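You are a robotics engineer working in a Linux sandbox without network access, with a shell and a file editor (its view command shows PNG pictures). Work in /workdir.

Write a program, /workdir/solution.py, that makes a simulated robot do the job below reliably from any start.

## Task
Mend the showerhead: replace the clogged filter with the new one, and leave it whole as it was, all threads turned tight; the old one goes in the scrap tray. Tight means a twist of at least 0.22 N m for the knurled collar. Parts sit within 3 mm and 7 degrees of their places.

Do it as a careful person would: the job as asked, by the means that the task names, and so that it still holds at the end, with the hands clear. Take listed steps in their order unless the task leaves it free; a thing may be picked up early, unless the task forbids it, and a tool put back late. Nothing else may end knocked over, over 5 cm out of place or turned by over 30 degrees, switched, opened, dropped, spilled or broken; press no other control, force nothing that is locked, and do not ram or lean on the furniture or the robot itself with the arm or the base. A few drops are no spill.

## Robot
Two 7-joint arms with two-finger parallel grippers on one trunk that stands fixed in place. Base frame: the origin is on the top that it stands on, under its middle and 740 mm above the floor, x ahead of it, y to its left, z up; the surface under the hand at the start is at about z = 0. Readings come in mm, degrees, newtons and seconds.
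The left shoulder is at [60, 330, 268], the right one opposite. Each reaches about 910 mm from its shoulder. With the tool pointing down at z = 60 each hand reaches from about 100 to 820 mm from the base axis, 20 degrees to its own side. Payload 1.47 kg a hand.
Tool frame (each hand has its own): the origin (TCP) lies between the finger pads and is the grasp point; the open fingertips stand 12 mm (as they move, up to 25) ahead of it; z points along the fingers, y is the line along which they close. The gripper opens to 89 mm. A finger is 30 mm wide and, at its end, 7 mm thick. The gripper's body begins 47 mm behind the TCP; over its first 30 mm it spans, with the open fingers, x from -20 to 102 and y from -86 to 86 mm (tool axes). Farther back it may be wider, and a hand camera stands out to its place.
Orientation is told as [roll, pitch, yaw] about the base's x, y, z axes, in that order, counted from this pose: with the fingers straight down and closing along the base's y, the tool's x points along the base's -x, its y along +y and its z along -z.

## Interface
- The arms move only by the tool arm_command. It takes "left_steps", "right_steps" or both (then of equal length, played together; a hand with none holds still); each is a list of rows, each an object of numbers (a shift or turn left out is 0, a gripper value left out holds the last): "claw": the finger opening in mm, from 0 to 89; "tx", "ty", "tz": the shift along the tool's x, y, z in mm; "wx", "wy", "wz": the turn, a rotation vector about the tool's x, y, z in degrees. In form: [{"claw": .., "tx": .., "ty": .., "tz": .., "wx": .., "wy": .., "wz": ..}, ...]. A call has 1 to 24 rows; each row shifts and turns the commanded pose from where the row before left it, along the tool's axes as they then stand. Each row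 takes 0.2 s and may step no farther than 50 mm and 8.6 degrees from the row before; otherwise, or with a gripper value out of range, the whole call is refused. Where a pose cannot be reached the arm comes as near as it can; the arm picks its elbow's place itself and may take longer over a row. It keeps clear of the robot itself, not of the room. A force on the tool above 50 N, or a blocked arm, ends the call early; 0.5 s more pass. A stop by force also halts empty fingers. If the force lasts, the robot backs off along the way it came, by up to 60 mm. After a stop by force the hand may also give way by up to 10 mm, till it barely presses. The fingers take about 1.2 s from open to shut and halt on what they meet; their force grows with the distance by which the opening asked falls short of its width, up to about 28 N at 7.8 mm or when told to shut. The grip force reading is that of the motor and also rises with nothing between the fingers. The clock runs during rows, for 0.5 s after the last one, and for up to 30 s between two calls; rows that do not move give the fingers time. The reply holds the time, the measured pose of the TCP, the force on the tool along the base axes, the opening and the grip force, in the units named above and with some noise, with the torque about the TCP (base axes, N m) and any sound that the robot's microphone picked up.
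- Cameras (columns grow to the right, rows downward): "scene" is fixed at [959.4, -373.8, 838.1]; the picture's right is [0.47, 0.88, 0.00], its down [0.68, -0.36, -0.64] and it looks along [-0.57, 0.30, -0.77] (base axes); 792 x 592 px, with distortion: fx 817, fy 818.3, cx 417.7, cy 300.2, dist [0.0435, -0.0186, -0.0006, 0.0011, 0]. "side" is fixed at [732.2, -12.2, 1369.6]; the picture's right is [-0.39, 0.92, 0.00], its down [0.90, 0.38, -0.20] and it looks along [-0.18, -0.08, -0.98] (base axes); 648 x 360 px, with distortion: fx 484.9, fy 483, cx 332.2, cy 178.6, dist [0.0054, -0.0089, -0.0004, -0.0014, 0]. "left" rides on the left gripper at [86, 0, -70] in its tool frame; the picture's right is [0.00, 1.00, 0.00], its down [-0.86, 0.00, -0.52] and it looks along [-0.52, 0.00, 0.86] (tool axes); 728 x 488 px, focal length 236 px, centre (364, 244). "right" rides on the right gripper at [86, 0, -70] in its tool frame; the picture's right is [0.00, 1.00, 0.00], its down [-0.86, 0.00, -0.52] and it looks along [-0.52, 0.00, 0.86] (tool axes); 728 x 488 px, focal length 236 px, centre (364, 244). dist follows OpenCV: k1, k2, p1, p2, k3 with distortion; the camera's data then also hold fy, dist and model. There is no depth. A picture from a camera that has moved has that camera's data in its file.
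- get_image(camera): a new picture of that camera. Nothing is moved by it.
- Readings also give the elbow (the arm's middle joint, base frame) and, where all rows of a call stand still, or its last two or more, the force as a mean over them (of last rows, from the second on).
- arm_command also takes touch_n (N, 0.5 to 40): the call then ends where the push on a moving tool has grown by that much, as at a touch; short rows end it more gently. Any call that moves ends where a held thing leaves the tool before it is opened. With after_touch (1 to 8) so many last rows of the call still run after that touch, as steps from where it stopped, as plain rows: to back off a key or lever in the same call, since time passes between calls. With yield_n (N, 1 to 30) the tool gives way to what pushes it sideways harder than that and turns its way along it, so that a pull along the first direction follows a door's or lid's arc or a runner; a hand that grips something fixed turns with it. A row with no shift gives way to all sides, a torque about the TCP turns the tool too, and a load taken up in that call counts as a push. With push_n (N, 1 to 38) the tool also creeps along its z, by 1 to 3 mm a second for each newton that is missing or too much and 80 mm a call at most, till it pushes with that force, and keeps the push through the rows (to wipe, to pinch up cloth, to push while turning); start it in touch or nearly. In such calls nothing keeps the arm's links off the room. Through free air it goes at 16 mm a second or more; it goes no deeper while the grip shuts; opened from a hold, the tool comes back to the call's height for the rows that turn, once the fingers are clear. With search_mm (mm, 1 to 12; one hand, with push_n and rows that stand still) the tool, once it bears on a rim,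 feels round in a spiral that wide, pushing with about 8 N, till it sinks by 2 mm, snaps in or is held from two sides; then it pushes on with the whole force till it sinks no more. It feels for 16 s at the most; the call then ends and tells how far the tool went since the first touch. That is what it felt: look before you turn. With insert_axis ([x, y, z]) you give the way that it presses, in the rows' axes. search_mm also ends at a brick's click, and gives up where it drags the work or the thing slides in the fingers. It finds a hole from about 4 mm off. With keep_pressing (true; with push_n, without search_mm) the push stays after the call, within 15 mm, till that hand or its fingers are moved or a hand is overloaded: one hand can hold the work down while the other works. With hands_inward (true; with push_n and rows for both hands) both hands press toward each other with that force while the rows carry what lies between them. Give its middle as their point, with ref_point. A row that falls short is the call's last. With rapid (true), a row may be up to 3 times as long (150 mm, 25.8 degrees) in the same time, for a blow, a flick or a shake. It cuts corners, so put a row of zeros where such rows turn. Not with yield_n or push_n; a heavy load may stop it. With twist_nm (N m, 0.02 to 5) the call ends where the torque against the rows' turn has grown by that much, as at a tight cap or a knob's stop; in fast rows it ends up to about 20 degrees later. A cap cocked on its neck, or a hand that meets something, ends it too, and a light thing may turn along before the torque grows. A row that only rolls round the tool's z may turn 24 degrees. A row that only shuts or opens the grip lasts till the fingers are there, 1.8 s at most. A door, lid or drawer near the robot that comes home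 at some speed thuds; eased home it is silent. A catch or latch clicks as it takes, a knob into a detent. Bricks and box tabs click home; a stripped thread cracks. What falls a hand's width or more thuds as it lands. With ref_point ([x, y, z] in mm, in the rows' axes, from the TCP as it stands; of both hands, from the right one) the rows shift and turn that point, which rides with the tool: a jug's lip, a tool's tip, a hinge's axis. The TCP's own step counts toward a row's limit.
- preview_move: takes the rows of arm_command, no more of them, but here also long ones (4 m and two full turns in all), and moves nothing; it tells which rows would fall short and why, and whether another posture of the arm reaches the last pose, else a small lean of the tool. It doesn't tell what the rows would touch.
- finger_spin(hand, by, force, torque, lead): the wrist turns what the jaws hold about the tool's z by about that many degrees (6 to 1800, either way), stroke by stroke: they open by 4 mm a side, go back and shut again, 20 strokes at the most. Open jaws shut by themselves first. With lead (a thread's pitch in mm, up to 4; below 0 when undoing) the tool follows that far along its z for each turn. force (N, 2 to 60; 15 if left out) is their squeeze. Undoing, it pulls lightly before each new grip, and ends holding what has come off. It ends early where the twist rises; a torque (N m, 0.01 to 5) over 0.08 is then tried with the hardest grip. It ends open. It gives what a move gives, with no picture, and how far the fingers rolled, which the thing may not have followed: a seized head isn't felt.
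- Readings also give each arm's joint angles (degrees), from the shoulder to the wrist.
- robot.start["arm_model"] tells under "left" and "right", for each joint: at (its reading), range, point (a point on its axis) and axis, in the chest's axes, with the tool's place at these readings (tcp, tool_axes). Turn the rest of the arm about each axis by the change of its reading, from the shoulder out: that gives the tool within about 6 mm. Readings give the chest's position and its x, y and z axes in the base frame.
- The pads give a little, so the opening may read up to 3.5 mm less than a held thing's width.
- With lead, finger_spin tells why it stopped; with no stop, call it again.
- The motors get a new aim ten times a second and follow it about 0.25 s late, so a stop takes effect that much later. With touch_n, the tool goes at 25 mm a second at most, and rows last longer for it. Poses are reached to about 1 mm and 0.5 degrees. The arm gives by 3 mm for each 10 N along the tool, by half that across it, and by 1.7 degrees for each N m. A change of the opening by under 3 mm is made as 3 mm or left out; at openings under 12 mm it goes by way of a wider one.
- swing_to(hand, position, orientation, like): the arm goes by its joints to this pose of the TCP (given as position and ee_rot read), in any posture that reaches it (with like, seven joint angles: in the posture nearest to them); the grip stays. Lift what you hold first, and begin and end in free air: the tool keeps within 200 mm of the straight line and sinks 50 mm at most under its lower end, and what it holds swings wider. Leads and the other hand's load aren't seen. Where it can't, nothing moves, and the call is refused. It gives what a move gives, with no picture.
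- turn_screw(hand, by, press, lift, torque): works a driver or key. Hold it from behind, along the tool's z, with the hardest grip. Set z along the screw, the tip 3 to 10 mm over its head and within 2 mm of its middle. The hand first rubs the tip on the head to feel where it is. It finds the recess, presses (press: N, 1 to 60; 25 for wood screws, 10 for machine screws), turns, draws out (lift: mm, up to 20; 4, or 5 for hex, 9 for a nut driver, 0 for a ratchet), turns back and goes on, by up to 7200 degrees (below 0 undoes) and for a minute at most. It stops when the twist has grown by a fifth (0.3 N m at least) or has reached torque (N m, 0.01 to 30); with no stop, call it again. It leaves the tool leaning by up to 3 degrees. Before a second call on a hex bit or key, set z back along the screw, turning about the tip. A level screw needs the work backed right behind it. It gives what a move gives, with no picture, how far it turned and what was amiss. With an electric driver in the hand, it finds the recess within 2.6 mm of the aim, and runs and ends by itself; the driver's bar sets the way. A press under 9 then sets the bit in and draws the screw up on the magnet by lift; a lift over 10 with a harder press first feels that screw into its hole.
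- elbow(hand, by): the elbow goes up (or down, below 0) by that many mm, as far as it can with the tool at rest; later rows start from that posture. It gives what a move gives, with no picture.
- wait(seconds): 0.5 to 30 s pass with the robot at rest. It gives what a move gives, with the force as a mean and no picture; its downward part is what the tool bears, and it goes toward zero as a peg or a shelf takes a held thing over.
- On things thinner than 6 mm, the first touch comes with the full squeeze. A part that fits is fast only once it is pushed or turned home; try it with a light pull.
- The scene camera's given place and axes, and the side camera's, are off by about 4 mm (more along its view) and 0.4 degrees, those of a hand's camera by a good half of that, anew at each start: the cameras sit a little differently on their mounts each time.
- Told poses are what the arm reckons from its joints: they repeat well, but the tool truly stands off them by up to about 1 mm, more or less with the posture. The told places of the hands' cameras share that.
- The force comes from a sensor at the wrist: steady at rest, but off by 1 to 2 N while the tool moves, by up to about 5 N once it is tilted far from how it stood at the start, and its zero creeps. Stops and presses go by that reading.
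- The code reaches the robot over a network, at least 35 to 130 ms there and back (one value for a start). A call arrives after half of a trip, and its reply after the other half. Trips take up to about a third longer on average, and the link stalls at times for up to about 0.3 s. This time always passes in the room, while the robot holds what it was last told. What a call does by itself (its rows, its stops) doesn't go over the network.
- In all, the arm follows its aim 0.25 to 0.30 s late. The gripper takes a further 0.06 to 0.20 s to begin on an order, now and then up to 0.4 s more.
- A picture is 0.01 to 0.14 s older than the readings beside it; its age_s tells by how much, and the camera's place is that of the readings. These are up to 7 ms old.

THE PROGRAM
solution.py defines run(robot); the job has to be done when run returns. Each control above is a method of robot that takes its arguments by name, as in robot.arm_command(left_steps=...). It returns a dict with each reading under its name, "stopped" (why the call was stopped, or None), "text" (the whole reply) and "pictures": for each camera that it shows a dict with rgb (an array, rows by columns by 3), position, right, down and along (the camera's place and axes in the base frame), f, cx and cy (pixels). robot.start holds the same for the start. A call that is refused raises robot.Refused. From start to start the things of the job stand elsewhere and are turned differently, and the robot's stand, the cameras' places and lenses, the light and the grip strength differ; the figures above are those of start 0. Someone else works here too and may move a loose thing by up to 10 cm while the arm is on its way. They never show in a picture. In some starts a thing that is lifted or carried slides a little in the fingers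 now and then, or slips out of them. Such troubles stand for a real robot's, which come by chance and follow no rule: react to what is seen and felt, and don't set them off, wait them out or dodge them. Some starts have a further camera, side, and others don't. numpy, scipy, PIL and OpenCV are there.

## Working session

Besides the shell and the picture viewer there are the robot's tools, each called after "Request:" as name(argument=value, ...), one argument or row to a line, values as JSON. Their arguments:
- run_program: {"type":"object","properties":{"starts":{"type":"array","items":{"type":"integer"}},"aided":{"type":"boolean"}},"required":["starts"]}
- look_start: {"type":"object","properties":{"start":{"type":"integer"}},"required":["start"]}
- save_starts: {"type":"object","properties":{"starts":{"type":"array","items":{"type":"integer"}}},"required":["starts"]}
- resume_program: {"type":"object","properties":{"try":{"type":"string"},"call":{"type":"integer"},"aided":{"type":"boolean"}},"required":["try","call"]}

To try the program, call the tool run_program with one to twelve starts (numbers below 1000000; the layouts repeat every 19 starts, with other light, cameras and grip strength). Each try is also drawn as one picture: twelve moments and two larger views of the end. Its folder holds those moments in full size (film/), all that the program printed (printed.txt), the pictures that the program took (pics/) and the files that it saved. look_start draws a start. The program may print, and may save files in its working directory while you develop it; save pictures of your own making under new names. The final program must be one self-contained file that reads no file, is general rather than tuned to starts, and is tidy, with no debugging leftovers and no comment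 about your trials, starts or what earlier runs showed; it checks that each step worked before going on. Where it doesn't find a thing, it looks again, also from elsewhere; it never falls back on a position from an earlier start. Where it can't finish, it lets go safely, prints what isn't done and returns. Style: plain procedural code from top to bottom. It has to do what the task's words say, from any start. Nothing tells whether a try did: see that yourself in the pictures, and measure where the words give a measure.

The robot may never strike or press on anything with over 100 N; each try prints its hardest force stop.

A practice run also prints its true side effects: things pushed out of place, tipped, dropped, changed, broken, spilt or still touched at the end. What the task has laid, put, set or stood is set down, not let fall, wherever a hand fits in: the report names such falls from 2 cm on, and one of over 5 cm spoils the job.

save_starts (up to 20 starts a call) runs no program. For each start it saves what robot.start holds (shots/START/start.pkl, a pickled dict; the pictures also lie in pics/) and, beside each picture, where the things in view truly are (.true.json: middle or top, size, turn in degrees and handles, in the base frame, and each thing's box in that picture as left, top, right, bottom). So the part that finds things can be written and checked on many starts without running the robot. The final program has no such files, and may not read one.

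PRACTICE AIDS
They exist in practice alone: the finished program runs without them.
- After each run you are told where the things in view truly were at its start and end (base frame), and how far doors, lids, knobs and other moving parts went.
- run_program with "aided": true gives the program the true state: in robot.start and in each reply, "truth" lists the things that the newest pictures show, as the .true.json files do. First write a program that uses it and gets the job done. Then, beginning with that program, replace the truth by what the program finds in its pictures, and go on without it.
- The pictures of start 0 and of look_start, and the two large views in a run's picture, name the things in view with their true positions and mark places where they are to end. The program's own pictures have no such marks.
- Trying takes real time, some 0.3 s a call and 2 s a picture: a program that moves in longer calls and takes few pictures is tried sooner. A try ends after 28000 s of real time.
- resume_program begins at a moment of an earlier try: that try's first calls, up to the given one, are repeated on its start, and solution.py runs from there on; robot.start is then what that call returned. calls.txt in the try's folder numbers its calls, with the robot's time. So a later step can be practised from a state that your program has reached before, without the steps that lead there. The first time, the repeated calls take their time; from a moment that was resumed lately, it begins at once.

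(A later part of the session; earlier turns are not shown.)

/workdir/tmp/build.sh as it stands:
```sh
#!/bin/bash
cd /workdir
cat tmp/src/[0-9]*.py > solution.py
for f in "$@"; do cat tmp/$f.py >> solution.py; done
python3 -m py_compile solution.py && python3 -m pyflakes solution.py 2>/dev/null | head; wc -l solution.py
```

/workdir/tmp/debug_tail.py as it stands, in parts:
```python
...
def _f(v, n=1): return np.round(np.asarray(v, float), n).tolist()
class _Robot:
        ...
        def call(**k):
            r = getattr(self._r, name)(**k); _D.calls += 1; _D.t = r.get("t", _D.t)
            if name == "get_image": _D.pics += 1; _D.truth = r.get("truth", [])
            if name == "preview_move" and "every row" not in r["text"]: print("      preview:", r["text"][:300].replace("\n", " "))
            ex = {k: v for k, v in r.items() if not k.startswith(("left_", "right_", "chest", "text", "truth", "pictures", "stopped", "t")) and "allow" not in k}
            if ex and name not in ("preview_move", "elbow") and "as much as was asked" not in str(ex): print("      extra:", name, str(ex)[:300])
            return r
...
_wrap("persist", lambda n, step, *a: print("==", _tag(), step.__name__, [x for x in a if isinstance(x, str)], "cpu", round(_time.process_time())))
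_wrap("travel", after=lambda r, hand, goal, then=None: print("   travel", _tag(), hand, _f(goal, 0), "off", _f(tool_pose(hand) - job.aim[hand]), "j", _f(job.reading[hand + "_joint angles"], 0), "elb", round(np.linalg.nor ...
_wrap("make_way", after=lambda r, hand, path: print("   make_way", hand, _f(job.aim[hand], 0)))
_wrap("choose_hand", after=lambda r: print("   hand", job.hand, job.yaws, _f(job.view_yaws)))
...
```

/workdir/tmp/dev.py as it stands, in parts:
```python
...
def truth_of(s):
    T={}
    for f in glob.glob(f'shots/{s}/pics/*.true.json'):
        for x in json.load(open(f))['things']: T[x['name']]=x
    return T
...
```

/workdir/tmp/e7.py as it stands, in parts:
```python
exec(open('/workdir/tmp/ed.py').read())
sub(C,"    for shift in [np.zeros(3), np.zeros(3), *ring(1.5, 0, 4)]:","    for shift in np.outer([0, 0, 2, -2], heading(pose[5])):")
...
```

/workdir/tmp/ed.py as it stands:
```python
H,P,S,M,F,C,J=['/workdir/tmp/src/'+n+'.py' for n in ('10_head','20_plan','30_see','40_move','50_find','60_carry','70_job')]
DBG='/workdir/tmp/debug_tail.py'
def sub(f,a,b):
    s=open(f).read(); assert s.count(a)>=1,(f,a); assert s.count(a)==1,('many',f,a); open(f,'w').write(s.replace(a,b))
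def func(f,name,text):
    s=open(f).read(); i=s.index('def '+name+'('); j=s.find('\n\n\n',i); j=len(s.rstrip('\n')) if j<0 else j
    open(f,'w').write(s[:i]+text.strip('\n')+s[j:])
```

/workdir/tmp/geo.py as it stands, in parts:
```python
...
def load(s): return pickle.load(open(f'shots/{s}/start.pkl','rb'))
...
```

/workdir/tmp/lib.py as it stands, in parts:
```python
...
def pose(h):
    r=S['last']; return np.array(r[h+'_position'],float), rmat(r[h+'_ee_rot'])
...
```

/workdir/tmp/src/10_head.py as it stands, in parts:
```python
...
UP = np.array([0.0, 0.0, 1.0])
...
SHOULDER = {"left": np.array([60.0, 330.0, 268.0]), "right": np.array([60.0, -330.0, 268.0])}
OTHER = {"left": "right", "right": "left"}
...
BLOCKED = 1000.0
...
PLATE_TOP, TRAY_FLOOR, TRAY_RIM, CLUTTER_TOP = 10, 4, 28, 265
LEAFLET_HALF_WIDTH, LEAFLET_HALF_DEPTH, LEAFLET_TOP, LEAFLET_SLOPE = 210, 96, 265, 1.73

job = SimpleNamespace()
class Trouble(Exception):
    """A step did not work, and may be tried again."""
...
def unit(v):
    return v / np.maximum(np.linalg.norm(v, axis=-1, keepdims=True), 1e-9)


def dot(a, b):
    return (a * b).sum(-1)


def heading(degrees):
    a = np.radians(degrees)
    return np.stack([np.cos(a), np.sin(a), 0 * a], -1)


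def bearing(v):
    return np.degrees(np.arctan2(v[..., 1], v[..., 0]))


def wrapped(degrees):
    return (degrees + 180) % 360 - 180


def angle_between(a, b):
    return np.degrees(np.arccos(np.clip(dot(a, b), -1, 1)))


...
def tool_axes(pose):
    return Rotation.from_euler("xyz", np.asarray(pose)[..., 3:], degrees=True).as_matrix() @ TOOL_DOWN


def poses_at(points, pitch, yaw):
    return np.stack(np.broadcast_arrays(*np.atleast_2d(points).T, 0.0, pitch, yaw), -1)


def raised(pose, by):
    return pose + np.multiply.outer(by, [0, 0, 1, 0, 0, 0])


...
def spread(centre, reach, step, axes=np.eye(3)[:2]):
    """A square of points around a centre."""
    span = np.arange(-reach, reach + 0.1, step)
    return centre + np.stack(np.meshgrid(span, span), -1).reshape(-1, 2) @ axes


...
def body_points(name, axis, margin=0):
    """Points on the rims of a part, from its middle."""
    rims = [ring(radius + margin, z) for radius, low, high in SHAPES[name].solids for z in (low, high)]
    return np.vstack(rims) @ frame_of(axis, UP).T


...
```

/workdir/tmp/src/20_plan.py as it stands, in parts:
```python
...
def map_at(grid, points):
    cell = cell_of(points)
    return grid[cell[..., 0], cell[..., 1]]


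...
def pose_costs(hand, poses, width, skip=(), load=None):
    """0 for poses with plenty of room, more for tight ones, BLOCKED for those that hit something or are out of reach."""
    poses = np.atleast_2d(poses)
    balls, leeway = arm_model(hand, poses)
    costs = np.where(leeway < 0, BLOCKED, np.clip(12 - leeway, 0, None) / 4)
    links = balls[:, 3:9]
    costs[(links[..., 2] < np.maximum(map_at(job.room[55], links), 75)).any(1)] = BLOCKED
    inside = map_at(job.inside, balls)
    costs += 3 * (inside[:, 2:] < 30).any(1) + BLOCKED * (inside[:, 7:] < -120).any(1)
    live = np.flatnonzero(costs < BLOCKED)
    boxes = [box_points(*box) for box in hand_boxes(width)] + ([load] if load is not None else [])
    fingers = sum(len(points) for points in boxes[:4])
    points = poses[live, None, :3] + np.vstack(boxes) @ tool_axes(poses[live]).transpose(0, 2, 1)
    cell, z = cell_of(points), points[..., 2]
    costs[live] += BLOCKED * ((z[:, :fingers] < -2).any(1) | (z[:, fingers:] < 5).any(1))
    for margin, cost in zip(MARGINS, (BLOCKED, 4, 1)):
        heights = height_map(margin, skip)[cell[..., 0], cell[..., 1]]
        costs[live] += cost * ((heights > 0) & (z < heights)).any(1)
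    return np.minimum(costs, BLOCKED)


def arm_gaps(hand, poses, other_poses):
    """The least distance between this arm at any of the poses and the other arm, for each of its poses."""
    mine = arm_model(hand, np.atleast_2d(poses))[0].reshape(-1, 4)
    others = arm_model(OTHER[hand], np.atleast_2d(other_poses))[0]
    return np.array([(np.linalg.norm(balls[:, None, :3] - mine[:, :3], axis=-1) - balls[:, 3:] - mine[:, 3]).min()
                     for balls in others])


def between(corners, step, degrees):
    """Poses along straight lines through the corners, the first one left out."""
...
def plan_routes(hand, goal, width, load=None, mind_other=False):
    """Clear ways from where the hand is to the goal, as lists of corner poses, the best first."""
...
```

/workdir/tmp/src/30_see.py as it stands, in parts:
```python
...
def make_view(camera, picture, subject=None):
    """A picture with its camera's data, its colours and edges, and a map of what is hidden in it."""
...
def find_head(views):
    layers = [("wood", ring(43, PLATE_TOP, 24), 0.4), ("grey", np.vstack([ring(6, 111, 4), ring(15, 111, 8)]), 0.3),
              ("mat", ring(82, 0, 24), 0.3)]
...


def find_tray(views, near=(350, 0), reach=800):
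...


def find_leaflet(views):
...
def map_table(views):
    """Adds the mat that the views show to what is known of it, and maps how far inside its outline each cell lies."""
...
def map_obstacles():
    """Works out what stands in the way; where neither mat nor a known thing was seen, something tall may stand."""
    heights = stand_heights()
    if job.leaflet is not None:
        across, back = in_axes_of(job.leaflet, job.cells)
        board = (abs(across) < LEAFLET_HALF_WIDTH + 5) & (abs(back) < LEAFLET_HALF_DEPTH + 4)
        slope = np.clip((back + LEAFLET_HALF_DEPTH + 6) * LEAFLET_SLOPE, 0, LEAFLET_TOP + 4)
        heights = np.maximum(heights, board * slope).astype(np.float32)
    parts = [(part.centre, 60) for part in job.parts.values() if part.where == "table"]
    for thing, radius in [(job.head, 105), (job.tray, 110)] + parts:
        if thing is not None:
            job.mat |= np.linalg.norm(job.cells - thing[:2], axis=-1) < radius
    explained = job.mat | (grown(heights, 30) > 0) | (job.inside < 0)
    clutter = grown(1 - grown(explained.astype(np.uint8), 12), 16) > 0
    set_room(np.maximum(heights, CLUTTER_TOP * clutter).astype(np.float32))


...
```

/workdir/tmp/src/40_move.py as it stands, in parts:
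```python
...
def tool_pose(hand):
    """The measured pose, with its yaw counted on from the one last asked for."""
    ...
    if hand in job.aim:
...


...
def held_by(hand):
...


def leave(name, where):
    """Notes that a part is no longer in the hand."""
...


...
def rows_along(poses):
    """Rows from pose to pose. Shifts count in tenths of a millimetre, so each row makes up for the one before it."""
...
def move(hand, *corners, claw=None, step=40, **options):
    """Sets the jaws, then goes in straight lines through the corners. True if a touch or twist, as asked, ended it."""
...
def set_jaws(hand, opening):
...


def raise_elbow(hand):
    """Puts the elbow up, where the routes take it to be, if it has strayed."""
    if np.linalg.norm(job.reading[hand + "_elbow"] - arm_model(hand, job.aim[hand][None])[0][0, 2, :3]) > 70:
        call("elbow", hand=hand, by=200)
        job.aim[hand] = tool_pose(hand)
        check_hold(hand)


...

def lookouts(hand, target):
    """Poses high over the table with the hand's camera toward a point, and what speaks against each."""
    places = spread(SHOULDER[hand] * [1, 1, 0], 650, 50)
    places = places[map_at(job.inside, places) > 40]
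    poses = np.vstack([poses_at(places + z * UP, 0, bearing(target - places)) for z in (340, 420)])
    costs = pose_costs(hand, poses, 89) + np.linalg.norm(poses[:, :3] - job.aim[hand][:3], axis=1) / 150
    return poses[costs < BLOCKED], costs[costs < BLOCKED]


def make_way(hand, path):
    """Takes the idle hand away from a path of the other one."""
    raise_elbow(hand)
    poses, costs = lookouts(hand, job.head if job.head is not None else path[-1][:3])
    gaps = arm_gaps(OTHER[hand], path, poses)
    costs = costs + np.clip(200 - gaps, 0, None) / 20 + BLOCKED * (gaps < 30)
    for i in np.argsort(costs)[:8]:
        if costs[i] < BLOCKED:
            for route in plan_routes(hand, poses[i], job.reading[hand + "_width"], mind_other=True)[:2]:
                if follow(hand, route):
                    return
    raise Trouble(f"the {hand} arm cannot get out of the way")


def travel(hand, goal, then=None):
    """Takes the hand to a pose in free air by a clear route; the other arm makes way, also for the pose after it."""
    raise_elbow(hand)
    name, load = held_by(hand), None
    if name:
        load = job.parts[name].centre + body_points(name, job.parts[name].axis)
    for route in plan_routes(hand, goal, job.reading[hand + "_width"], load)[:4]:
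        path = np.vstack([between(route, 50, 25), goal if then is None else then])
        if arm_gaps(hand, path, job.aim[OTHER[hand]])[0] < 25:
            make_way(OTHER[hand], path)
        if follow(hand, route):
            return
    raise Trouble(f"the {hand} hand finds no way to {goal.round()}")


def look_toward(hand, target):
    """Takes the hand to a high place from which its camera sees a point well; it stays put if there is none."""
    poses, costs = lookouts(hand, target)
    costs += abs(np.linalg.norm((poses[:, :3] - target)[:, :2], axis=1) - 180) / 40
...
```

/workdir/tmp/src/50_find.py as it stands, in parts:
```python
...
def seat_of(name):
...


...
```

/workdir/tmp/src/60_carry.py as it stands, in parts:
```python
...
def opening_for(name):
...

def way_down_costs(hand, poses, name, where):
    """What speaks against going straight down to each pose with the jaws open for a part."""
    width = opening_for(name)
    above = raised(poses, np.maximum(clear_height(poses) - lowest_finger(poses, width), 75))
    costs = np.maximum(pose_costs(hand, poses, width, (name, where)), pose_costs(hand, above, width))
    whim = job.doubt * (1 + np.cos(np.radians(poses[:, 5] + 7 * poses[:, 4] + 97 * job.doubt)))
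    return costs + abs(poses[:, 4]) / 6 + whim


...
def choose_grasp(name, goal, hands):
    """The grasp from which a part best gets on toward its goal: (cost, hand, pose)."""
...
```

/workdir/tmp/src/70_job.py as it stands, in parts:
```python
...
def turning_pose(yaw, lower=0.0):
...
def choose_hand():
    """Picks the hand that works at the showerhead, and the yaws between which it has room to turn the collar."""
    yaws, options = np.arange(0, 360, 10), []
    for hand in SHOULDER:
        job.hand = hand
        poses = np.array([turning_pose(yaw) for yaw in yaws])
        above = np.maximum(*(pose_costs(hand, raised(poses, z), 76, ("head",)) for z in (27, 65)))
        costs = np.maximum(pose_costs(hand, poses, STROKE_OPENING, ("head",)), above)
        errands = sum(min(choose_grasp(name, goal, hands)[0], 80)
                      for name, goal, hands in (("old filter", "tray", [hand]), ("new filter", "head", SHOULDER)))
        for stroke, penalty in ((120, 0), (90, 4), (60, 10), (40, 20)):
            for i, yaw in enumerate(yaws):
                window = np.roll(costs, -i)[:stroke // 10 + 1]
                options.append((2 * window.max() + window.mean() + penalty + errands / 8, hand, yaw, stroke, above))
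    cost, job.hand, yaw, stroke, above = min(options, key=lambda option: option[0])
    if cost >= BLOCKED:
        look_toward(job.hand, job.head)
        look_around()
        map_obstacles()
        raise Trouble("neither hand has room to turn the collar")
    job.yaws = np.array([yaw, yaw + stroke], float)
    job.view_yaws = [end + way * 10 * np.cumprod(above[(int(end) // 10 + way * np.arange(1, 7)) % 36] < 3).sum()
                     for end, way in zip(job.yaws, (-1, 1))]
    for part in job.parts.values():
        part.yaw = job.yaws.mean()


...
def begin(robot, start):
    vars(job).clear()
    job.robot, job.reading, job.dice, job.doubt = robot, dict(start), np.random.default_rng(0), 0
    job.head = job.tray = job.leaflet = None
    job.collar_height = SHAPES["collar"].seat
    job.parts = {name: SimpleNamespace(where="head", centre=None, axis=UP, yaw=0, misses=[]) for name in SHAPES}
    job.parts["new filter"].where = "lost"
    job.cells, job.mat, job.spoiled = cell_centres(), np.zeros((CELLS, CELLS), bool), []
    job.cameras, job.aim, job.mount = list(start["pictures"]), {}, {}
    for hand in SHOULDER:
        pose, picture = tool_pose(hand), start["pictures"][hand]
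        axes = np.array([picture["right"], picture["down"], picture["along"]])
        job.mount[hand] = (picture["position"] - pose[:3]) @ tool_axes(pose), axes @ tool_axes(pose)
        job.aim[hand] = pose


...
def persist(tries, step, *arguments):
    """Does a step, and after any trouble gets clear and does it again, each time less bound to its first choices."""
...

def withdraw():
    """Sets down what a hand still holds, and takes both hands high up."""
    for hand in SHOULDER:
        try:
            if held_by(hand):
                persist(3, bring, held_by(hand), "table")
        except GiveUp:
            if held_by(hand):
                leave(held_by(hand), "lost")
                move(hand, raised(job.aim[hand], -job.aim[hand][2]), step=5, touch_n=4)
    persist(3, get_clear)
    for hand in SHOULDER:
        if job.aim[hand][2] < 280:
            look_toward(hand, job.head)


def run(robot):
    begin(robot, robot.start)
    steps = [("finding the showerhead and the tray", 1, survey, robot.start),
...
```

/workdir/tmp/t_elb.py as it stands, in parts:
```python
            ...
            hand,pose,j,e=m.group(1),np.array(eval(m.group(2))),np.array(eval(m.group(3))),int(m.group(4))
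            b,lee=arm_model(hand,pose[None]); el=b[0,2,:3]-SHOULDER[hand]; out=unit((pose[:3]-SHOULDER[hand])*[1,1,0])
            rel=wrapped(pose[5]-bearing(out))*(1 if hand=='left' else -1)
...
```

```bash
cd /workdir; python3 - <<'E'
exec(open('/workdir/tmp/ed.py').read())
func(P,'arm_model','''
def ball_gaps(balls, others):
    """The distances between each of some balls (x, y, z, radius) and each of some others."""
    gaps = np.linalg.norm(balls[..., None, :3] - others[:, :3], axis=-1)
    return gaps - balls[..., None, 3] - others[:, 3]


def arm_model(hand, poses):
    """For poses reached with the elbow up: the arm's balls, and its leeway to the joints' limits and the columns.

    The first ball is the elbow, the first five cover the upper arm, the next five the forearm, the rest the hand.
    """
    axes = tool_axes(poses)
    x, y, z = np.moveaxis(axes, -1, 0)
    centre = poses[:, :3] - 247 * z - SHOULDER[hand]
    wrist = centre
    for _ in range(5):
        out = unit(wrist * [1, 1, 0])
        across = np.cross(UP, out)
        span = np.linalg.norm(wrist, axis=1)
        fit = np.clip(span, 100, 648)
        upper = np.arctan2(dot(wrist, out), wrist[:, 2]) - np.arccos((fit ** 2 - 34716) / (595.4 * fit))
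        fore = upper + np.arccos((fit ** 2 - 211967) / 209104) + np.radians(12.75)
        forearm = np.sin(fore)[:, None] * out + np.cos(fore)[:, None] * UP
        hinge = np.cross(forearm, z)
        bend = np.degrees(np.arctan2(dot(hinge, across), dot(forearm, z)))
        hinge = unit(hinge + 0.05 * across)
        offset = unit(np.cross(z, hinge))
        wrist = centre - 76 * offset
    elbow, side = 297.7 * (np.sin(upper)[:, None] * out + np.cos(upper)[:, None] * UP), np.sign(SHOULDER[hand][1])
    outer, hinge = side * across, side * hinge
    balls = [(elbow, 58), (elbow + 85 * outer, 52), (0.65 * elbow, 60), (0.3 * elbow - 75 * outer, 52), (-75 * outer, 58),
             (wrist - 270 * forearm + 40 * outer, 68), (wrist - 190 * forearm, 55),
             (wrist - 100 * forearm + 45 * hinge, 52), (wrist + 55 * hinge, 55), (wrist - 25 * hinge, 55),
             (centre, 55), (centre + 80 * z, 52), (centre + 155 * z, 72), (centre + 220 * z, 62),
             (centre + 175 * z + 45 * y, 45), (centre + 175 * z - 45 * y, 45), (centre + 172 * z + 85 * x, 30)]
    balls = np.stack([np.c_[p + SHOULDER[hand], np.full(len(p), r)] for p, r in balls], 1)
    columns = [[*shoulder[:2], height, 62] for shoulder in SHOULDER.values() for height in (30, 80, 130, 180, 230)]
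    columns = np.array(columns + [[*SHOULDER[OTHER[hand]][:2], 250, 105]])
    leeway = [(640 - span) / 2, (span - 140) / 2, (166 - angle_between(x, offset)) / 2, 2 * (bend - 4),
              165 - np.abs(bearing(out)), 120 - np.degrees(upper), (60 + np.degrees(upper)) / 3, dot(wrist, out) - 100,
              ball_gaps(balls[:, 10:], columns).min((1, 2)) / 2]
    return balls, np.min(leeway, axis=0)
''')
sub(P,'''    costs = np.where(leeway < 0, BLOCKED, np.clip(12 - leeway, 0, None) / 4)
    links = balls[:, 3:9]
    costs[(links[..., 2] < np.maximum(map_at(job.room[55], links), 75)).any(1)] = BLOCKED
    inside = map_at(job.inside, balls)
    costs += 3 * (inside[:, 2:] < 30).any(1) + BLOCKED * (inside[:, 7:] < -120).any(1)
''','''    costs = np.where(leeway < 0, BLOCKED, np.clip(16 - leeway, 0, None) / 4)
    links = balls[:, 5:11]
    costs[(links[..., 2] < np.maximum(map_at(job.room[55], links), 75)).any(1)] = BLOCKED
    inside = map_at(job.inside, balls[:, 8:]).min(1)
    costs += 3 * (inside < 30) + BLOCKED * (inside < -120)
    if job.wall is not None:
        over_sill = balls[..., 2] - balls[..., 3] > SILL_TOP
        gap = (job.wall[3] - balls[..., :3] @ job.wall[:3] - balls[..., 3] + WINDOW_DEPTH * over_sill).min(1)
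        costs += np.clip(45 - gap, 0, None) / 4 + BLOCKED * (gap < 0)
''')
func(P,'arm_gaps','''
def arm_gaps(hand, poses, other_poses):
    """The least distance between this arm at any of the poses and the other arm, for each of its poses."""
    mine = arm_model(hand, np.atleast_2d(poses))[0].reshape(-1, 4)
    return np.array([ball_gaps(balls, mine).min() for balls in arm_model(OTHER[hand], np.atleast_2d(other_poses))[0]])
''')
sub(H,'''LEAFLET_HALF_WIDTH, LEAFLET''','''SILL_TOP, WINDOW_DEPTH = 380, 70
LEAFLET_HALF_WIDTH, LEAFLET''')
sub(S,'''        heights = np.maximum(heights, board * slope).astype(np.float32)
''','''        heights = np.maximum(heights, board * slope).astype(np.float32)
        normals = heading(job.leaflet[2] + np.arange(60, 121))
        edges = (job.cells[abs(job.inside) < 6] @ normals[:, :2].T).max(0)
        nearest = np.argmin(edges - normals @ job.leaflet)
        job.wall = np.r_[normals[nearest], edges[nearest]]
''')
sub(S,'''    """Works out what stands in the way; where neither mat nor a known thing was seen, something tall may stand."""''',
'''    """Works out what stands in the way: the leaflet, the wall along the table's edge behind it, and anything tall
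    that may stand where neither mat nor a known thing was seen."""''')
sub(J,"job.head = job.tray = job.leaflet = None","job.head = job.tray = job.leaflet = job.wall = None")
sub(M,"[0][0, 2, :3]) > 70","[0][0, 0, :3]) > 70")
s=open(DBG).read().replace("[0][0, 2, :3]","[0][0, 0, :3]"); open(DBG,'w').write(s)
E
cat > tmp/t_wall.py <<'E'
exec(open('tmp/dev.py').read())
for s in range(19):
    d=geo.load(s); begin(None,d)
    if len(sys.argv)>1: d['pictures'].pop('side',None)
    views=[make_view(c,p) for c,p in d['pictures'].items()]
    map_table(views); job.head=find_head(views); job.leaflet=find_leaflet(views); map_obstacles()
    out=[]
    for hand in SHOULDER:
        balls,lee=arm_model(hand,job.aim[hand][None])
        gap=(job.wall[3] - balls[..., :3] @ job.wall[:3] - balls[..., 3] + WINDOW_DEPTH * (balls[..., 2] - balls[..., 3] > SILL_TOP))[0]
        out.append((hand,job.aim[hand].round().astype(int).tolist(),int(gap.min()),int(gap.argmin()),int(lee[0]),round(float(pose_costs(hand,job.aim[hand],89)[0]),1)))
    print(s,round(float(bearing(job.wall[:3])),1),job.wall[3].round(),out)
E
python3 tmp/t_wall.py
```

```text
0 90.2 419.0 [('left', [377, 108, 336, 0, 0, 0], 15, 1, 10, 8.8), ('right', [395, -240, 334, 0, 0, 0], 571, 14, 0, 3.9)]
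1 0.5 773.0 [('left', [504, -15, 294, 0, 0, 0], 197, 12, 11, 1.0), ('right', [306, -475, 303, 0, 0, 0], 398, 12, 8, 1.9)]
2 90.2 416.0 [('left', [380, 94, 380, 0, 0, 0], 21, 1, 11, 7.1), ('right', [379, -264, 321, 0, 0, 0], 591, 14, -1, 1000.0)]
3 0.5 723.0 [('left', [406, 222, 298, 0, 0, 0], 242, 12, 1, 3.6), ('right', [375, -114, 356, 0, 0, 0], 276, 12, 10, 1.4)]
4 -0.2 724.0 [('left', [381, 333, 304, 0, 0, 0], 272, 12, -6, 1000.0), ('right', [383, -82, 327, 0, 0, 0], 269, 12, 11, 1.1)]
5 -0.2 719.0 [('left', [391, -23, 395, 0, 0, 0], 265, 13, 16, 0.0), ('right', [356, -296, 330, 0, 0, 0], 290, 12, -3, 1000.0)]
6 0.7 676.0 [('left', [348, 179, 358, 0, 0, 0], 253, 12, 6, 2.3), ('right', [384, -78, 305, 0, 0, 0], 221, 12, 12, 1.0)]
7 90.8 410.0 [('left', [383, 81, 320, 0, 0, 0], 20, 1, 11, 7.2), ('right', [383, -259, 334, 0, 0, 0], 583, 14, 0, 1000.0)]
8 -177.8 409.0 [('left', [390, -32, 316, 0, 0, 0], 366, 4, 16, 0.0), ('right', [392, -506, 292, 0, 0, 0], 388, 1, 6, 2.3)]
9 -45.0 588.0 [('left', [327, 502, 364, 0, 0, 0], 647, 4, 9, 1.6), ('right', [392, 11, 385, 0, 0, 0], 246, 1, 15, 0.0)]
10 90.5 415.0 [('left', [318, 40, 394, 0, 0, 0], 24, 1, 17, 5.1), ('right', [380, -264, 343, 0, 0, 0], 592, 14, -1, 1000.0)]
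11 0.2 720.0 [('left', [362, 150, 373, 0, 0, 0], 295, 13, 8, 1.9), ('right', [396, -239, 315, 0, 0, 0], 252, 12, 0, 3.9)]
12 -46.0 566.0 [('left', [437, 464, 367, 0, 0, 0], 533, 13, 2, 3.3), ('right', [390, 35, 321, 0, 0, 0], 224, 1, 16, 0.0)]
13 91.5 408.0 [('left', [487, 90, 372, 0, 0, 0], 59, 1, 7, 2.1), ('right', [397, -237, 310, 0, 0, 0], 565, 14, 0, 3.8)]
14 -0.0 672.0 [('left', [375, 271, 310, 0, 0, 0], 224, 12, -1, 1000.0), ('right', [375, -114, 304, 0, 0, 0], 225, 12, 10, 1.5)]
15 -0.0 764.0 [('left', [316, -54, 395, 0, 0, 0], 386, 13, 21, 0.0), ('right', [379, -513, 389, 0, 0, 0], 323, 13, 7, 2.0)]
16 90.2 467.0 [('left', [370, 126, 344, 0, 0, 0], 53, 1, 9, 1.6), ('right', [343, -189, 355, 0, 0, 0], 585, 12, 6, 2.4)]
17 -0.5 662.0 [('left', [312, 433, 388, 0, 0, 0], 292, 13, 4, 2.9), ('right', [316, 55, 382, 0, 0, 0], 284, 13, 21, 0.0)]
18 90.8 418.0 [('left', [385, 70, 313, 0, 0, 0], 33, 1, 12, 3.8), ('right', [354, -299, 324, 0, 0, 0], 615, 4, -3, 1000.0)]
```

```bash
cd /workdir; python3 - <<'E'
exec(open('/workdir/tmp/ed.py').read())
func(M,'follow','''
def objection(hand, route):
    """What the robot has against a route, if anything."""
    dense = np.vstack([route[0], between(route, 10, 4)])
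    some = dense[np.unique(np.linspace(0, len(dense) - 1, 25).round().astype(int))]
    text = call("preview_move", **{hand + "_steps": rows_along(some)})["text"]
    return "" if "every row is in reach" in text else text


def follow(hand, route):
    """Takes a route through free air, with a short halt at each corner."""
    corners = [route[0]] + [b for a, b in zip(route, route[1:]) if abs(b - a).max() > 0.01]
    step = 25 if held_by(hand) else 40
    move(hand, *between(np.repeat(corners, 2, axis=0), step - 0.1, 8)[len(corners) > 1:], step=step)
    job.aim[hand] = job.aim[hand] + 0.4 * (tool_pose(hand) - job.aim[hand])
''')
func(M,'lookouts','''
def lookouts(hand, target):
    """Poses high over the table with the hand's camera toward a point, and what speaks against each."""
    places = spread(SHOULDER[hand] * [1, 1, 0], 650, 50)
    places = places[map_at(job.inside, places) > 40]
    poses = np.vstack([poses_at(places + z * UP, 0, bearing(target - places)) for z in (340, 420)])
    costs = pose_costs(hand, poses, 89) + np.linalg.norm(poses[:, :3] - job.aim[hand][:3], axis=1) / 150
    costs += np.clip(360 - np.linalg.norm((poses[:, :3] - SHOULDER[hand])[:, :2], axis=1), 0, None) / 25
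    return poses[costs < BLOCKED], costs[costs < BLOCKED]
''')
sub(M,'''                if follow(hand, route):
                    return
    raise Trouble(f"the {hand} arm cannot''','''                if not objection(hand, route):
                    return follow(hand, route)
    raise Trouble(f"the {hand} arm cannot''')
func(M,'travel','''
def travel(hand, goal, then=None):
    """Takes the hand to a pose in free air by a clear route; the other arm makes way, also for the pose after it."""
    raise_elbow(hand)
    name, load, then = held_by(hand), None, goal if then is None else then
    if name:
        load = job.parts[name].centre + body_points(name, job.parts[name].axis)
    for route in plan_routes(hand, goal, job.reading[hand + "_width"], load)[:4]:
        onward = route + [np.r_[then[:5], route[-1][5]]]
        path, against = between(onward, 50, 25), objection(hand, onward)
        if "other arm" in against or arm_gaps(hand, path, job.aim[OTHER[hand]])[0] < 20:
            make_way(OTHER[hand], path)
            against = objection(hand, onward)
        if not against:
            return follow(hand, route)
    job.unreached[hand].append(then)
    raise Trouble(f"the {hand} hand finds no way to {goal.round()}")
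''')
sub(C,'''    whim = job.doubt''','''    for pose in job.unreached[hand]:
        alike = np.exp(-(wrapped(poses[:, 5] - pose[5]) / 60) ** 2 - ((poses[:, 4] - pose[4]) / 15) ** 2)
        costs += (np.linalg.norm((poses - pose)[:, :2], axis=1) < 60) * (5 + 15 * alike)
    whim = job.doubt''')
sub(J,'''    job.cameras, job.aim, job.mount = list(start["pictures"]), {}, {}
''','''    job.cameras, job.aim, job.mount, job.unreached = list(start["pictures"]), {}, {}, {"left": [], "right": []}
''')
func(J,'withdraw','''
def withdraw():
    """Sets down what a hand still holds, and takes both hands high up."""
    for hand in SHOULDER:
        name = held_by(hand)
        try:
            if name:
                persist(3, bring, name, "table")
        except GiveUp:
            if held_by(hand):
                leave(name, "lost")
                move(hand, raised(job.aim[hand], -job.aim[hand][2]), step=5, touch_n=4)
                set_jaws(hand, opening_for(name))
    persist(3, get_clear)
    for hand in SHOULDER:
        if job.aim[hand][2] < 280:
            look_toward(hand, job.head)
''')
s=open(DBG).read().replace('lambda r, hand, path: print("   make_way", hand, _f(job.aim[hand], 0))','lambda r, hand, path: print("   make_way", hand, _f(job.aim[hand], 0), "j", _f(job.reading[hand + "_joint angles"], 0), "elb", job.reading[hand + "_elbow"])'); open(DBG,'w').write(s)
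E
(python3 tmp/t_plan.py 0 1 2 3 4 5 6 7 8 9 > tmp/o1.txt 2>&1 & python3 tmp/t_plan.py 10 11 12 13 14 15 16 17 18 > tmp/o2.txt 2>&1; wait); cat tmp/o1.txt tmp/o2.txt
```

```text
0 filter 0.65 [3. 3. 0.] [0. 0. 1.] 2.6 | left [  0. 120.] [-20. 180.] 2.7
     face 2.4 left [402 -74 116   0   0  60] -> table [ 402 -194   35    0    0   60] 2.4 0.6
     old filter 6.6 left [402 -74 107   0   0  60] -> tray [678  -1  67   0   0  60] 6.6 0.8
     new filter 0.0 left [269 -78  63   0   0  60] -> head [402 -74 107   0   0  60] 0.0 0.5
1 filter 0.6 [-4.  2.  0.] [0. 0. 1.] 2.2 | left [ 60. 180.] [ 30. 240.] 3.8
     face 2.6 left [ 274 -254  116    0    0  120] -> table [ 322 -134   35    0    0  120] 2.6 0.5
     old filter 18.4 left [ 274 -250  112    0   30   90] -> tray [ 264 -464   72    0   30   90] 12.4 1.7
     new filter 0.0 left [210 -17  63   0   0 120] -> head [ 274 -254  107    0    0  120] 0.0 0.5
2 filter 0.67 [-2.  3.  0.] [0. 0. 1.] 2.5 | right [ 80. 200.] [ 60. 260.] 2.8
     face 2.4 right [499 -75 116   0   0 140] -> table [ 571 -171   35    0    0  140] 2.4 0.5
     old filter 1.7 right [499 -75 107   0   0 140] -> tray [ 706 -100   67    0    0  140] 1.7 0.4
     new filter 0.4 right [378 -42  63   0   0 125] -> head [499 -75 107   0   0 125] 0.0 0.5
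3 filter 0.58 [-4. -6.  0.] [0. 0. 1.] 2.0 | right [120. 240.] [100. 300.] 3.0
     face 2.6 right [221  94 116   0   0 180] -> table [269 -26  35   0   0 180] 2.6 0.9
     old filter 6.4 right [223  94 110   0 -15 180] -> tray [ 195 -166   70    0  -15  180] 3.9 0.9
     new filter 0.0 right [134 -16  63   0   0 180] -> head [221  94 107   0   0 180] 0.0 0.6
4 filter 0.57 [ 10. -16.   0.] [0. 0. 1.] 2.7 | left [  0. 120.] [-30. 180.] 2.3
     face 3.1 left [230  48 116   0   0  60] -> table [302 -72  35   0   0  60] 2.8 0.6
     old filter 1.2 left [230  48 107   0   0  60] -> tray [ 164 -110   67    0    0   20] 1.0 0.3
     new filter 13.0 left [191 238  68   0 -30  90] -> head [230  44 112   0 -30  90] 5.0 0.7
5 filter 0.57 [ 2. -1.  0.] [0. 0. 1.] 1.1 | left [  0. 120.] [-40. 180.] 2.9
     face 2.6 left [226 -98 116   0   0  60] -> table [346 -50  35   0   0  60] 2.6 1.0
     old filter 2.2 left [226 -98 107   0   0  60] -> tray [ 254 -312   67    0    0   60] 2.2 0.3
     new filter 7.5 left [147 177  66   0 -15  75] -> head [226 -99 110   0 -15  75] 2.5 1.3
6 filter 0.58 [0. 4. 0.] [0. 0. 1.] 2.5 | right [120. 240.] [100. 300.] 3.6
     face 2.4 right [178   1 116   0   0 180] -> table [274  73  35   0   0 180] 2.4 0.5
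     old filter 11.0 right [179   1 110   0 -15 180] -> tray [  95 -193   70    0  -15  240] 8.5 1.1
     new filter 7.7 right [222 326  66   0 -15 180] -> head [179   1 110   0 -15 180] 2.5 0.6
7 filter 0.68 [ 4. -6.  0.] [0. 0. 1.] 2.1 | right [ 80. 200.] [ 60. 260.] 1.8
     face 2.4 right [501 -82 116   0   0 140] -> table [ 573 -178   35    0    0  140] 2.4 0.4
     old filter 2.1 right [501 -82 107   0   0 140] -> tray [696 -66  67   0   0 140] 2.1 0.3
     new filter 1.3 right [ 227 -132   63    0    0  140] -> head [501 -82 107   0   0 140] 0.0 0.4
8 filter 0.44 [5. 3. 0.] [0. 0. 1.] 2.3 | left [ 70. 160.] [ 10. 160.] 2.9
     face 2.6 left [ 79 -95 116   0   0 115] -> table [199 -47  35   0   0 115] 2.6 0.7
     old filter 1.1 left [ 79 -95 107   0   0 115] -> tray [194  98  67   0   0 115] 1.1 0.4
     new filter 10.3 left [ 217 -322   66    0  -15  175] -> head [ 80 -96 110   0 -15 155] 3.0 1.0
9 filter 0.63 [ 6. -3.  0.] [0. 0. 1.] 1.6 | right [120. 240.] [ 90. 300.] 2.1
     face 6.0 right [309 194 116   0   0 180] -> table [237 290  35   0   0 180] 6.0 0.8
     old filter 1.0 right [309 194 107   0   0 180] -> tray [158  94  67   0   0 180] 1.0 0.3
     new filter 5.4 right [457 262  66   0  15 195] -> head [307 193 110   0  15 195] 2.5 0.8
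10 filter 0.59 [3. 2. 0.] [0. 0. 1.] 1.9 | right [ 90. 210.] [ 60. 270.] 2.7
     face 2.4 right [399 -78 116   0   0 150] -> table [ 471 -174   35    0    0  150] 2.4 0.6
     old filter 1.0 right [399 -78 107   0   0 150] -> tray [ 650 -136   67    0    0  150] 1.0 0.4
     new filter 7.4 right [ 195 -194   66    0  -15  165] -> head [400 -78 110   0 -15 165] 2.5 1.3
11 filter 0.65 [2. 1. 0.] [0. 0. 1.] 2.6 | left [  0. 120.] [-40. 180.] 3.1
     face 2.6 left [230   2 116   0   0  60] -> table [ 278 -118   35    0    0   60] 2.6 0.9
     old filter 7.2 left [230   2 107   0   0  60] -> tray [  99 -145   67    0    0   20] 7.2 1.0
     new filter 1.4 left [319  70  63   0   0  75] -> head [230   2 107   0   0  75] 0.0 0.5
12 filter 0.58 [2. 6. 0.] [0. 0. 1.] 2.5 | right [120. 240.] [ 90. 300.] 2.3
     face 6.4 right [300 199 116   0   0 180] -> table [180 -41  35   0   0 140] 6.4 0.8
     old filter 1.0 right [300 199 107   0   0 180] -> tray [128  96  67   0   0 180] 1.0 0.4
     new filter 6.5 right [366 341  66   0  15 240] -> head [299 197 110   0  15 240] 2.5 0.9
13 filter 0.51 [-4.  7.  0.] [0. 0. 1.] 1.3 | right [ 80. 200.] [ 60. 260.] 3.4
     face 2.4 right [498 -74 116   0   0 140] -> table [ 570 -170   35    0    0  140] 2.4 0.5
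     old filter 6.5 right [496 -73 110   0  15 140] -> tray [743 -73  70   0  15 160] 4.0 0.9
     new filter 7.4 right [ 166 -161   66    0   15  125] -> head [497 -73 110   0  15 125] 2.5 0.7
14 filter 0.64 [-2.  1.  0.] [0. 0. 1.] 1.5 | right [120. 240.] [100. 300.] 1.6
     face 2.4 right [174  49 116   0   0 180] -> table [270 -23  35   0   0 180] 2.4 0.4
     old filter 2.6 right [174  49 107   0   0 180] -> tray [ 170 -132   67    0    0  200] 2.6 0.5
     new filter 0.0 right [272 133  63   0   0 180] -> head [174  49 107   0   0 180] 0.0 0.4
15 filter 0.48 [ -1. -11.   0.] [0. 0. 1.] 1.9 | left [ 60. 180.] [ 30. 240.] 4.7
     face 2.4 left [ 274 -255  116    0    0  120] -> table [ 298 -135   35    0    0  120] 2.4 0.4
     old filter 42.4 left [ 274 -255  107    0    0  120] -> table [ 298 -135   63    0    0  120] 42.4 2.1
     new filter 11.6 left [ 95 -16  66   0 -15 165] -> head [ 275 -255  110    0  -15  165] 2.9 0.5
16 filter 0.64 [-1. -3.  0.] [0. 0. 1.] 2.5 | left [ 10. 130.] [-10. 190.] 3.3
     face 2.4 left [550 -26 116   0   0  70] -> table [ 478 -122   35    0    0   70] 2.4 0.5
     old filter 14.2 left [551 -23 112   0  30  70] -> tray [821  79  72   0  30 170] 9.2 1.0
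     new filter 0.0 left [ 355 -132   63    0    0   70] -> head [550 -26 107   0   0  70] 0.0 0.4
17 filter 0.51 [-4. -3.  0.] [0. 0. 1.] 3.4 | right [110. 200.] [100. 200.] 1.8
     face 2.8 right [172 149 116   0   0 140] -> table [244  53  35   0   0 140] 2.4 0.5
     old filter 1.0 right [172 149 107   0   0 155] -> tray [142 -62  67   0   0 155] 1.0 0.3
     new filter 13.9 right [ 27  93  66   0 -15 230] -> head [174 148 110   0 -15 150] 4.5 0.4
18 filter 0.59 [3. 3. 0.] [0. 0. 1.] 1.5 | left [  0. 120.] [-20. 180.] 2.2
     face 2.4 left [405 -78 116   0   0  60] -> table [ 333 -174   35    0    0   60] 2.4 0.5
     old filter 3.9 left [405 -78 107   0   0  60] -> tray [702  42  67   0   0  60] 3.9 0.6
     new filter 2.4 left [ 366 -291   63    0    0   60] -> head [405 -78 107   0   0  60] 0.0 0.6
```

```bash
cd /workdir; python3 - <<'E'
exec(open('/workdir/tmp/ed.py').read())
sub(J,'''        for stroke, penalty in ((120, 0), (90, 4), (60, 10), (40, 20)):
            for i, yaw in enumerate(yaws):
                window = np.roll(costs, -i)[:stroke // 10 + 1]
                options.append((2 * window.max() + window.mean() + penalty + errands / 8, hand, yaw, stroke, above))
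''','''        cramped = job.wall is not None and job.wall[3] - SHOULDER[hand] @ job.wall[:3] < 200
        costs += abs(wrapped(yaws - bearing(SHOULDER[hand] - job.head))) / 200 + 2 * cramped
        for stroke, penalty in ((120, 0), (90, 4), (60, 10), (40, 20)):
            for i, yaw in enumerate(yaws):
                window = np.roll(costs, -i)[:stroke // 10 + 1]
                options.append((window.max() + window.mean() + penalty + errands / 5, hand, yaw, stroke, above))
''')
sub(J,"% 36] < 3).sum()","% 36] < 2.5).sum()")
E
cat > tmp/t_hand.py <<'E'
exec(open('tmp/dev.py').read())
for s in map(int,sys.argv[1:]):
    d=geo.load(s); T=truth_of(s); begin(None,d); t0=time.time()
    views=[make_view(c,p) for c,p in d['pictures'].items()]
    map_table(views); job.head=find_head(views); job.tray=find_tray(views); job.leaflet=find_leaflet(views); map_obstacles()
    for name in ("collar", "face", "disc", "old filter"): job.parts[name].centre = seat_of(name)
    p=job.parts['new filter']; p.where='table'; p.centre=np.array(T['new filter']['centre']); map_obstacles()
    yaws=np.arange(0,360,20)
    for hand in SHOULDER:
        job.hand=hand
        poses = np.array([turning_pose(yaw) for yaw in yaws])
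        print(s,hand,[round(min(choose_grasp(name, goal, hands)[0], 80),1) for name, goal, hands in (("old filter", "tray", [hand]), ("new filter", "head", SHOULDER))])
        for z in (0,27,65): print('    ',np.minimum(pose_costs(hand, raised(poses, z), 76, ("head",)),99).round(1).tolist())
    choose_hand(); print('  ->',job.hand,job.yaws,np.array(job.view_yaws))
E
python3 tmp/t_hand.py 1 15 8 17 0 16 9
```

```text
1 left [np.float64(19.5), np.float64(0.5)]
     [0.0, 0.4, 0.0, 0.0, 0.0, 0.0, 0.0, 0.0, 0.0, 0.0, 0.0, 0.0, 0.0, 2.0, 99.0, 99.0, 2.0, 0.0]
     [0.9, 1.8, 0.9, 0.0, 0.0, 0.0, 0.0, 0.0, 0.0, 0.0, 0.0, 0.0, 0.0, 2.0, 99.0, 99.0, 2.0, 0.0]
     [2.0, 3.0, 2.0, 0.0, 0.0, 0.0, 0.0, 0.0, 0.0, 0.0, 0.0, 0.0, 0.0, 2.0, 99.0, 99.0, 2.0, 0.0]
1 right [np.float64(9.8), np.float64(2.9)]
     [3.3, 99.0, 3.2, 1.4, 1.4, 1.4, 1.4, 1.4, 1.4, 1.4, 1.4, 1.4, 1.4, 1.4, 1.4, 1.4, 1.4, 1.4]
     [3.3, 99.0, 3.2, 1.9, 1.9, 1.9, 1.9, 1.9, 1.9, 1.9, 1.9, 1.9, 1.9, 1.9, 1.9, 1.9, 1.9, 1.9]
     [3.3, 99.0, 3.2, 2.2, 2.2, 2.2, 2.2, 2.2, 2.2, 2.2, 2.2, 2.2, 2.2, 2.2, 2.2, 2.2, 2.2, 2.2]
  -> left [ 60. 180.] [ 40. 240.]
15 left [np.float64(43.4), np.float64(14.6)]
     [0.0, 0.4, 0.0, 0.0, 0.0, 0.0, 0.0, 0.0, 0.0, 0.0, 0.0, 0.0, 0.0, 2.0, 99.0, 99.0, 2.0, 0.0]
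     [1.0, 1.9, 0.9, 0.0, 0.0, 0.0, 0.0, 0.0, 0.0, 0.0, 0.0, 0.0, 0.0, 2.0, 99.0, 99.0, 2.0, 0.0]
     [2.1, 3.1, 2.0, 0.0, 0.0, 0.0, 0.0, 0.0, 0.0, 0.0, 0.0, 0.0, 0.0, 2.0, 99.0, 99.0, 2.0, 0.0]
15 right [np.float64(4.0), np.float64(15.4)]
     [3.3, 99.0, 3.2, 1.5, 1.5, 1.5, 1.5, 1.5, 1.5, 1.5, 1.5, 1.5, 1.5, 1.5, 1.5, 1.5, 1.5, 1.5]
     [3.3, 99.0, 3.2, 1.9, 1.9, 1.9, 1.9, 1.9, 1.9, 1.9, 1.9, 1.9, 1.9, 1.9, 1.9, 1.9, 1.9, 1.9]
     [3.3, 99.0, 3.2, 2.3, 2.3, 2.3, 2.3, 2.3, 2.3, 2.3, 2.3, 2.3, 2.3, 2.3, 2.3, 2.3, 2.3, 2.3]
  -> right [140. 260.] [ 80. 320.]
8 left [np.float64(2.1), np.float64(13.4)]
     [5.0, 5.0, 5.0, 5.0, 0.0, 0.0, 0.0, 0.0, 1.0, 5.0, 5.0, 5.0, 6.7, 99.0, 99.0, 99.0, 99.0, 1.0]
     [1.0, 1.0, 1.0, 1.0, 0.7, 0.3, 0.0, 0.0, 1.0, 1.0, 1.0, 1.0, 2.7, 99.0, 99.0, 7.3, 99.0, 1.0]
     [0.0, 0.0, 1.0, 1.4, 1.8, 1.4, 0.0, 0.0, 0.0, 0.0, 0.0, 1.0, 2.7, 99.0, 99.0, 3.3, 5.0, 1.0]
8 right [np.float64(2.4), np.float64(11.9)]
     [6.2, 6.2, 6.2, 7.6, 99.0, 3.9, 1.4, 1.2, 2.2, 6.2, 6.2, 6.2, 6.2, 1.2, 1.2, 99.0, 99.0, 2.2]
     [2.6, 2.6, 2.6, 3.6, 99.0, 3.9, 1.6, 1.6, 2.6, 2.6, 2.6, 2.6, 2.6, 1.6, 1.6, 6.6, 99.0, 2.6]
     [2.0, 2.0, 3.0, 3.6, 99.0, 3.9, 2.0, 2.0, 2.0, 2.0, 2.0, 3.0, 3.0, 2.0, 2.0, 3.0, 7.0, 3.0]
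  -> left [ 70. 160.] [ 10. 160.]
17 left [np.float64(3.7), np.float64(58.0)]
     [3.1, 3.1, 2.1, 2.1, 2.1, 2.1, 3.1, 3.1, 3.1, 3.1, 3.1, 99.0, 99.0, 99.0, 99.0, 99.0, 4.5, 3.1]
     [3.3, 3.3, 2.3, 2.3, 2.3, 2.3, 3.3, 3.3, 3.3, 3.3, 3.3, 99.0, 99.0, 99.0, 99.0, 99.0, 4.5, 3.3]
     [3.6, 3.6, 2.6, 2.6, 2.6, 2.6, 3.6, 3.6, 3.6, 3.6, 3.6, 99.0, 99.0, 99.0, 99.0, 99.0, 4.5, 3.6]
17 right [np.float64(1.7), np.float64(15.4)]
     [1.0, 1.0, 1.2, 3.7, 99.0, 2.8, 1.3, 1.0, 1.0, 1.0, 1.0, 99.0, 99.0, 99.0, 99.0, 6.8, 2.1, 1.0]
     [1.0, 1.3, 1.2, 3.7, 99.0, 2.8, 1.3, 1.0, 1.0, 1.0, 1.3, 99.0, 99.0, 99.0, 99.0, 8.4, 3.6, 1.2]
     [1.5, 2.4, 1.5, 3.7, 99.0, 2.8, 1.3, 1.0, 1.0, 1.5, 2.4, 99.0, 99.0, 99.0, 99.0, 99.0, 4.8, 2.3]
  -> right [110. 200.] [110. 200.]
0 left [np.float64(6.5), np.float64(0.0)]
     [0.0, 0.0, 0.0, 0.0, 0.0, 0.0, 0.0, 0.0, 0.0, 0.0, 0.0, 0.0, 0.0, 0.0, 2.0, 99.0, 99.0, 2.0]
     [0.0, 0.0, 0.0, 0.0, 0.0, 0.0, 0.0, 0.0, 0.0, 0.0, 0.0, 0.0, 0.0, 0.0, 2.0, 99.0, 99.0, 2.0]
     [0.0, 0.0, 0.0, 0.0, 0.0, 0.0, 0.0, 0.0, 0.0, 0.0, 0.0, 0.0, 0.0, 0.0, 2.0, 99.0, 99.0, 2.0]
0 right [np.float64(6.5), np.float64(0.5)]
     [1.1, 3.6, 99.0, 2.9, 0.4, 0.0, 0.0, 0.0, 0.0, 0.0, 0.0, 0.0, 0.0, 0.0, 0.0, 0.0, 0.0, 0.0]
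     [1.1, 3.6, 99.0, 2.9, 0.4, 0.0, 0.0, 0.0, 0.0, 0.0, 0.0, 0.0, 0.0, 0.0, 0.0, 0.0, 0.0, 0.0]
     [1.1, 3.6, 99.0, 2.9, 0.4, 0.0, 0.0, 0.0, 0.0, 0.0, 0.0, 0.0, 0.0, 0.0, 0.0, 0.0, 0.0, 0.0]
  -> right [160. 280.] [100. 340.]
16 left [np.float64(12.8), np.float64(0.5)]
     [1.2, 0.0, 0.0, 0.0, 0.0, 0.0, 0.0, 0.0, 0.0, 0.0, 0.0, 0.0, 0.0, 0.0, 0.3, 2.8, 99.0, 3.7]
     [1.2, 0.0, 0.0, 0.0, 0.0, 0.0, 0.0, 0.0, 0.0, 0.0, 0.0, 0.0, 0.0, 0.0, 0.3, 2.8, 99.0, 3.7]
     [1.2, 0.0, 0.0, 0.0, 0.0, 0.0, 0.0, 0.0, 0.0, 0.0, 0.0, 0.0, 0.0, 0.0, 0.3, 2.8, 99.0, 3.7]
16 right [np.float64(22.3), np.float64(0.4)]
     [1.8, 99.0, 99.0, 2.2, 0.0, 0.0, 0.0, 0.0, 0.0, 0.0, 0.0, 0.0, 0.0, 0.0, 0.0, 0.0, 0.0, 0.0]
     [1.8, 99.0, 99.0, 2.2, 0.0, 0.0, 0.0, 0.0, 0.0, 0.0, 0.0, 0.0, 0.0, 0.0, 0.0, 0.0, 0.0, 0.0]
     [1.8, 99.0, 99.0, 2.2, 0.0, 0.0, 0.0, 0.0, 0.0, 0.0, 0.0, 0.0, 0.0, 0.0, 0.0, 0.0, 0.0, 0.0]
  -> right [150. 270.] [ 90. 330.]
9 left [np.float64(7.7), np.float64(2.2)]
     [2.2, 0.1, 0.1, 0.1, 0.1, 0.1, 0.1, 0.1, 0.1, 0.1, 0.1, 0.1, 0.1, 0.1, 0.1, 1.8, 99.0, 99.0]
     [2.2, 0.5, 0.5, 0.5, 0.5, 0.5, 0.5, 0.5, 0.5, 0.5, 0.5, 0.5, 0.5, 0.5, 0.5, 1.8, 99.0, 99.0]
     [2.2, 0.9, 0.9, 0.9, 0.9, 0.9, 0.9, 0.9, 0.9, 0.9, 0.9, 0.9, 0.9, 0.9, 0.9, 1.8, 99.0, 99.0]
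9 right [np.float64(1.5), np.float64(5.6)]
     [0.0, 0.2, 2.7, 99.0, 3.8, 1.3, 0.0, 0.0, 0.0, 0.0, 0.0, 0.0, 0.0, 0.0, 0.0, 0.0, 0.0, 0.0]
     [0.0, 0.2, 2.7, 99.0, 3.8, 1.3, 0.0, 0.0, 0.0, 0.0, 0.0, 0.0, 0.0, 0.0, 0.0, 0.0, 0.0, 0.0]
     [0.0, 0.2, 2.7, 99.0, 3.8, 1.3, 0.0, 0.0, 0.0, 0.0, 0.0, 0.0, 0.0, 0.0, 0.0, 0.0, 0.0, 0.0]
  -> right [180. 300.] [120. 360.]
```

```bash
cd /workdir; tmp/build.sh debug_tail
```

```text
1622 solution.py
```

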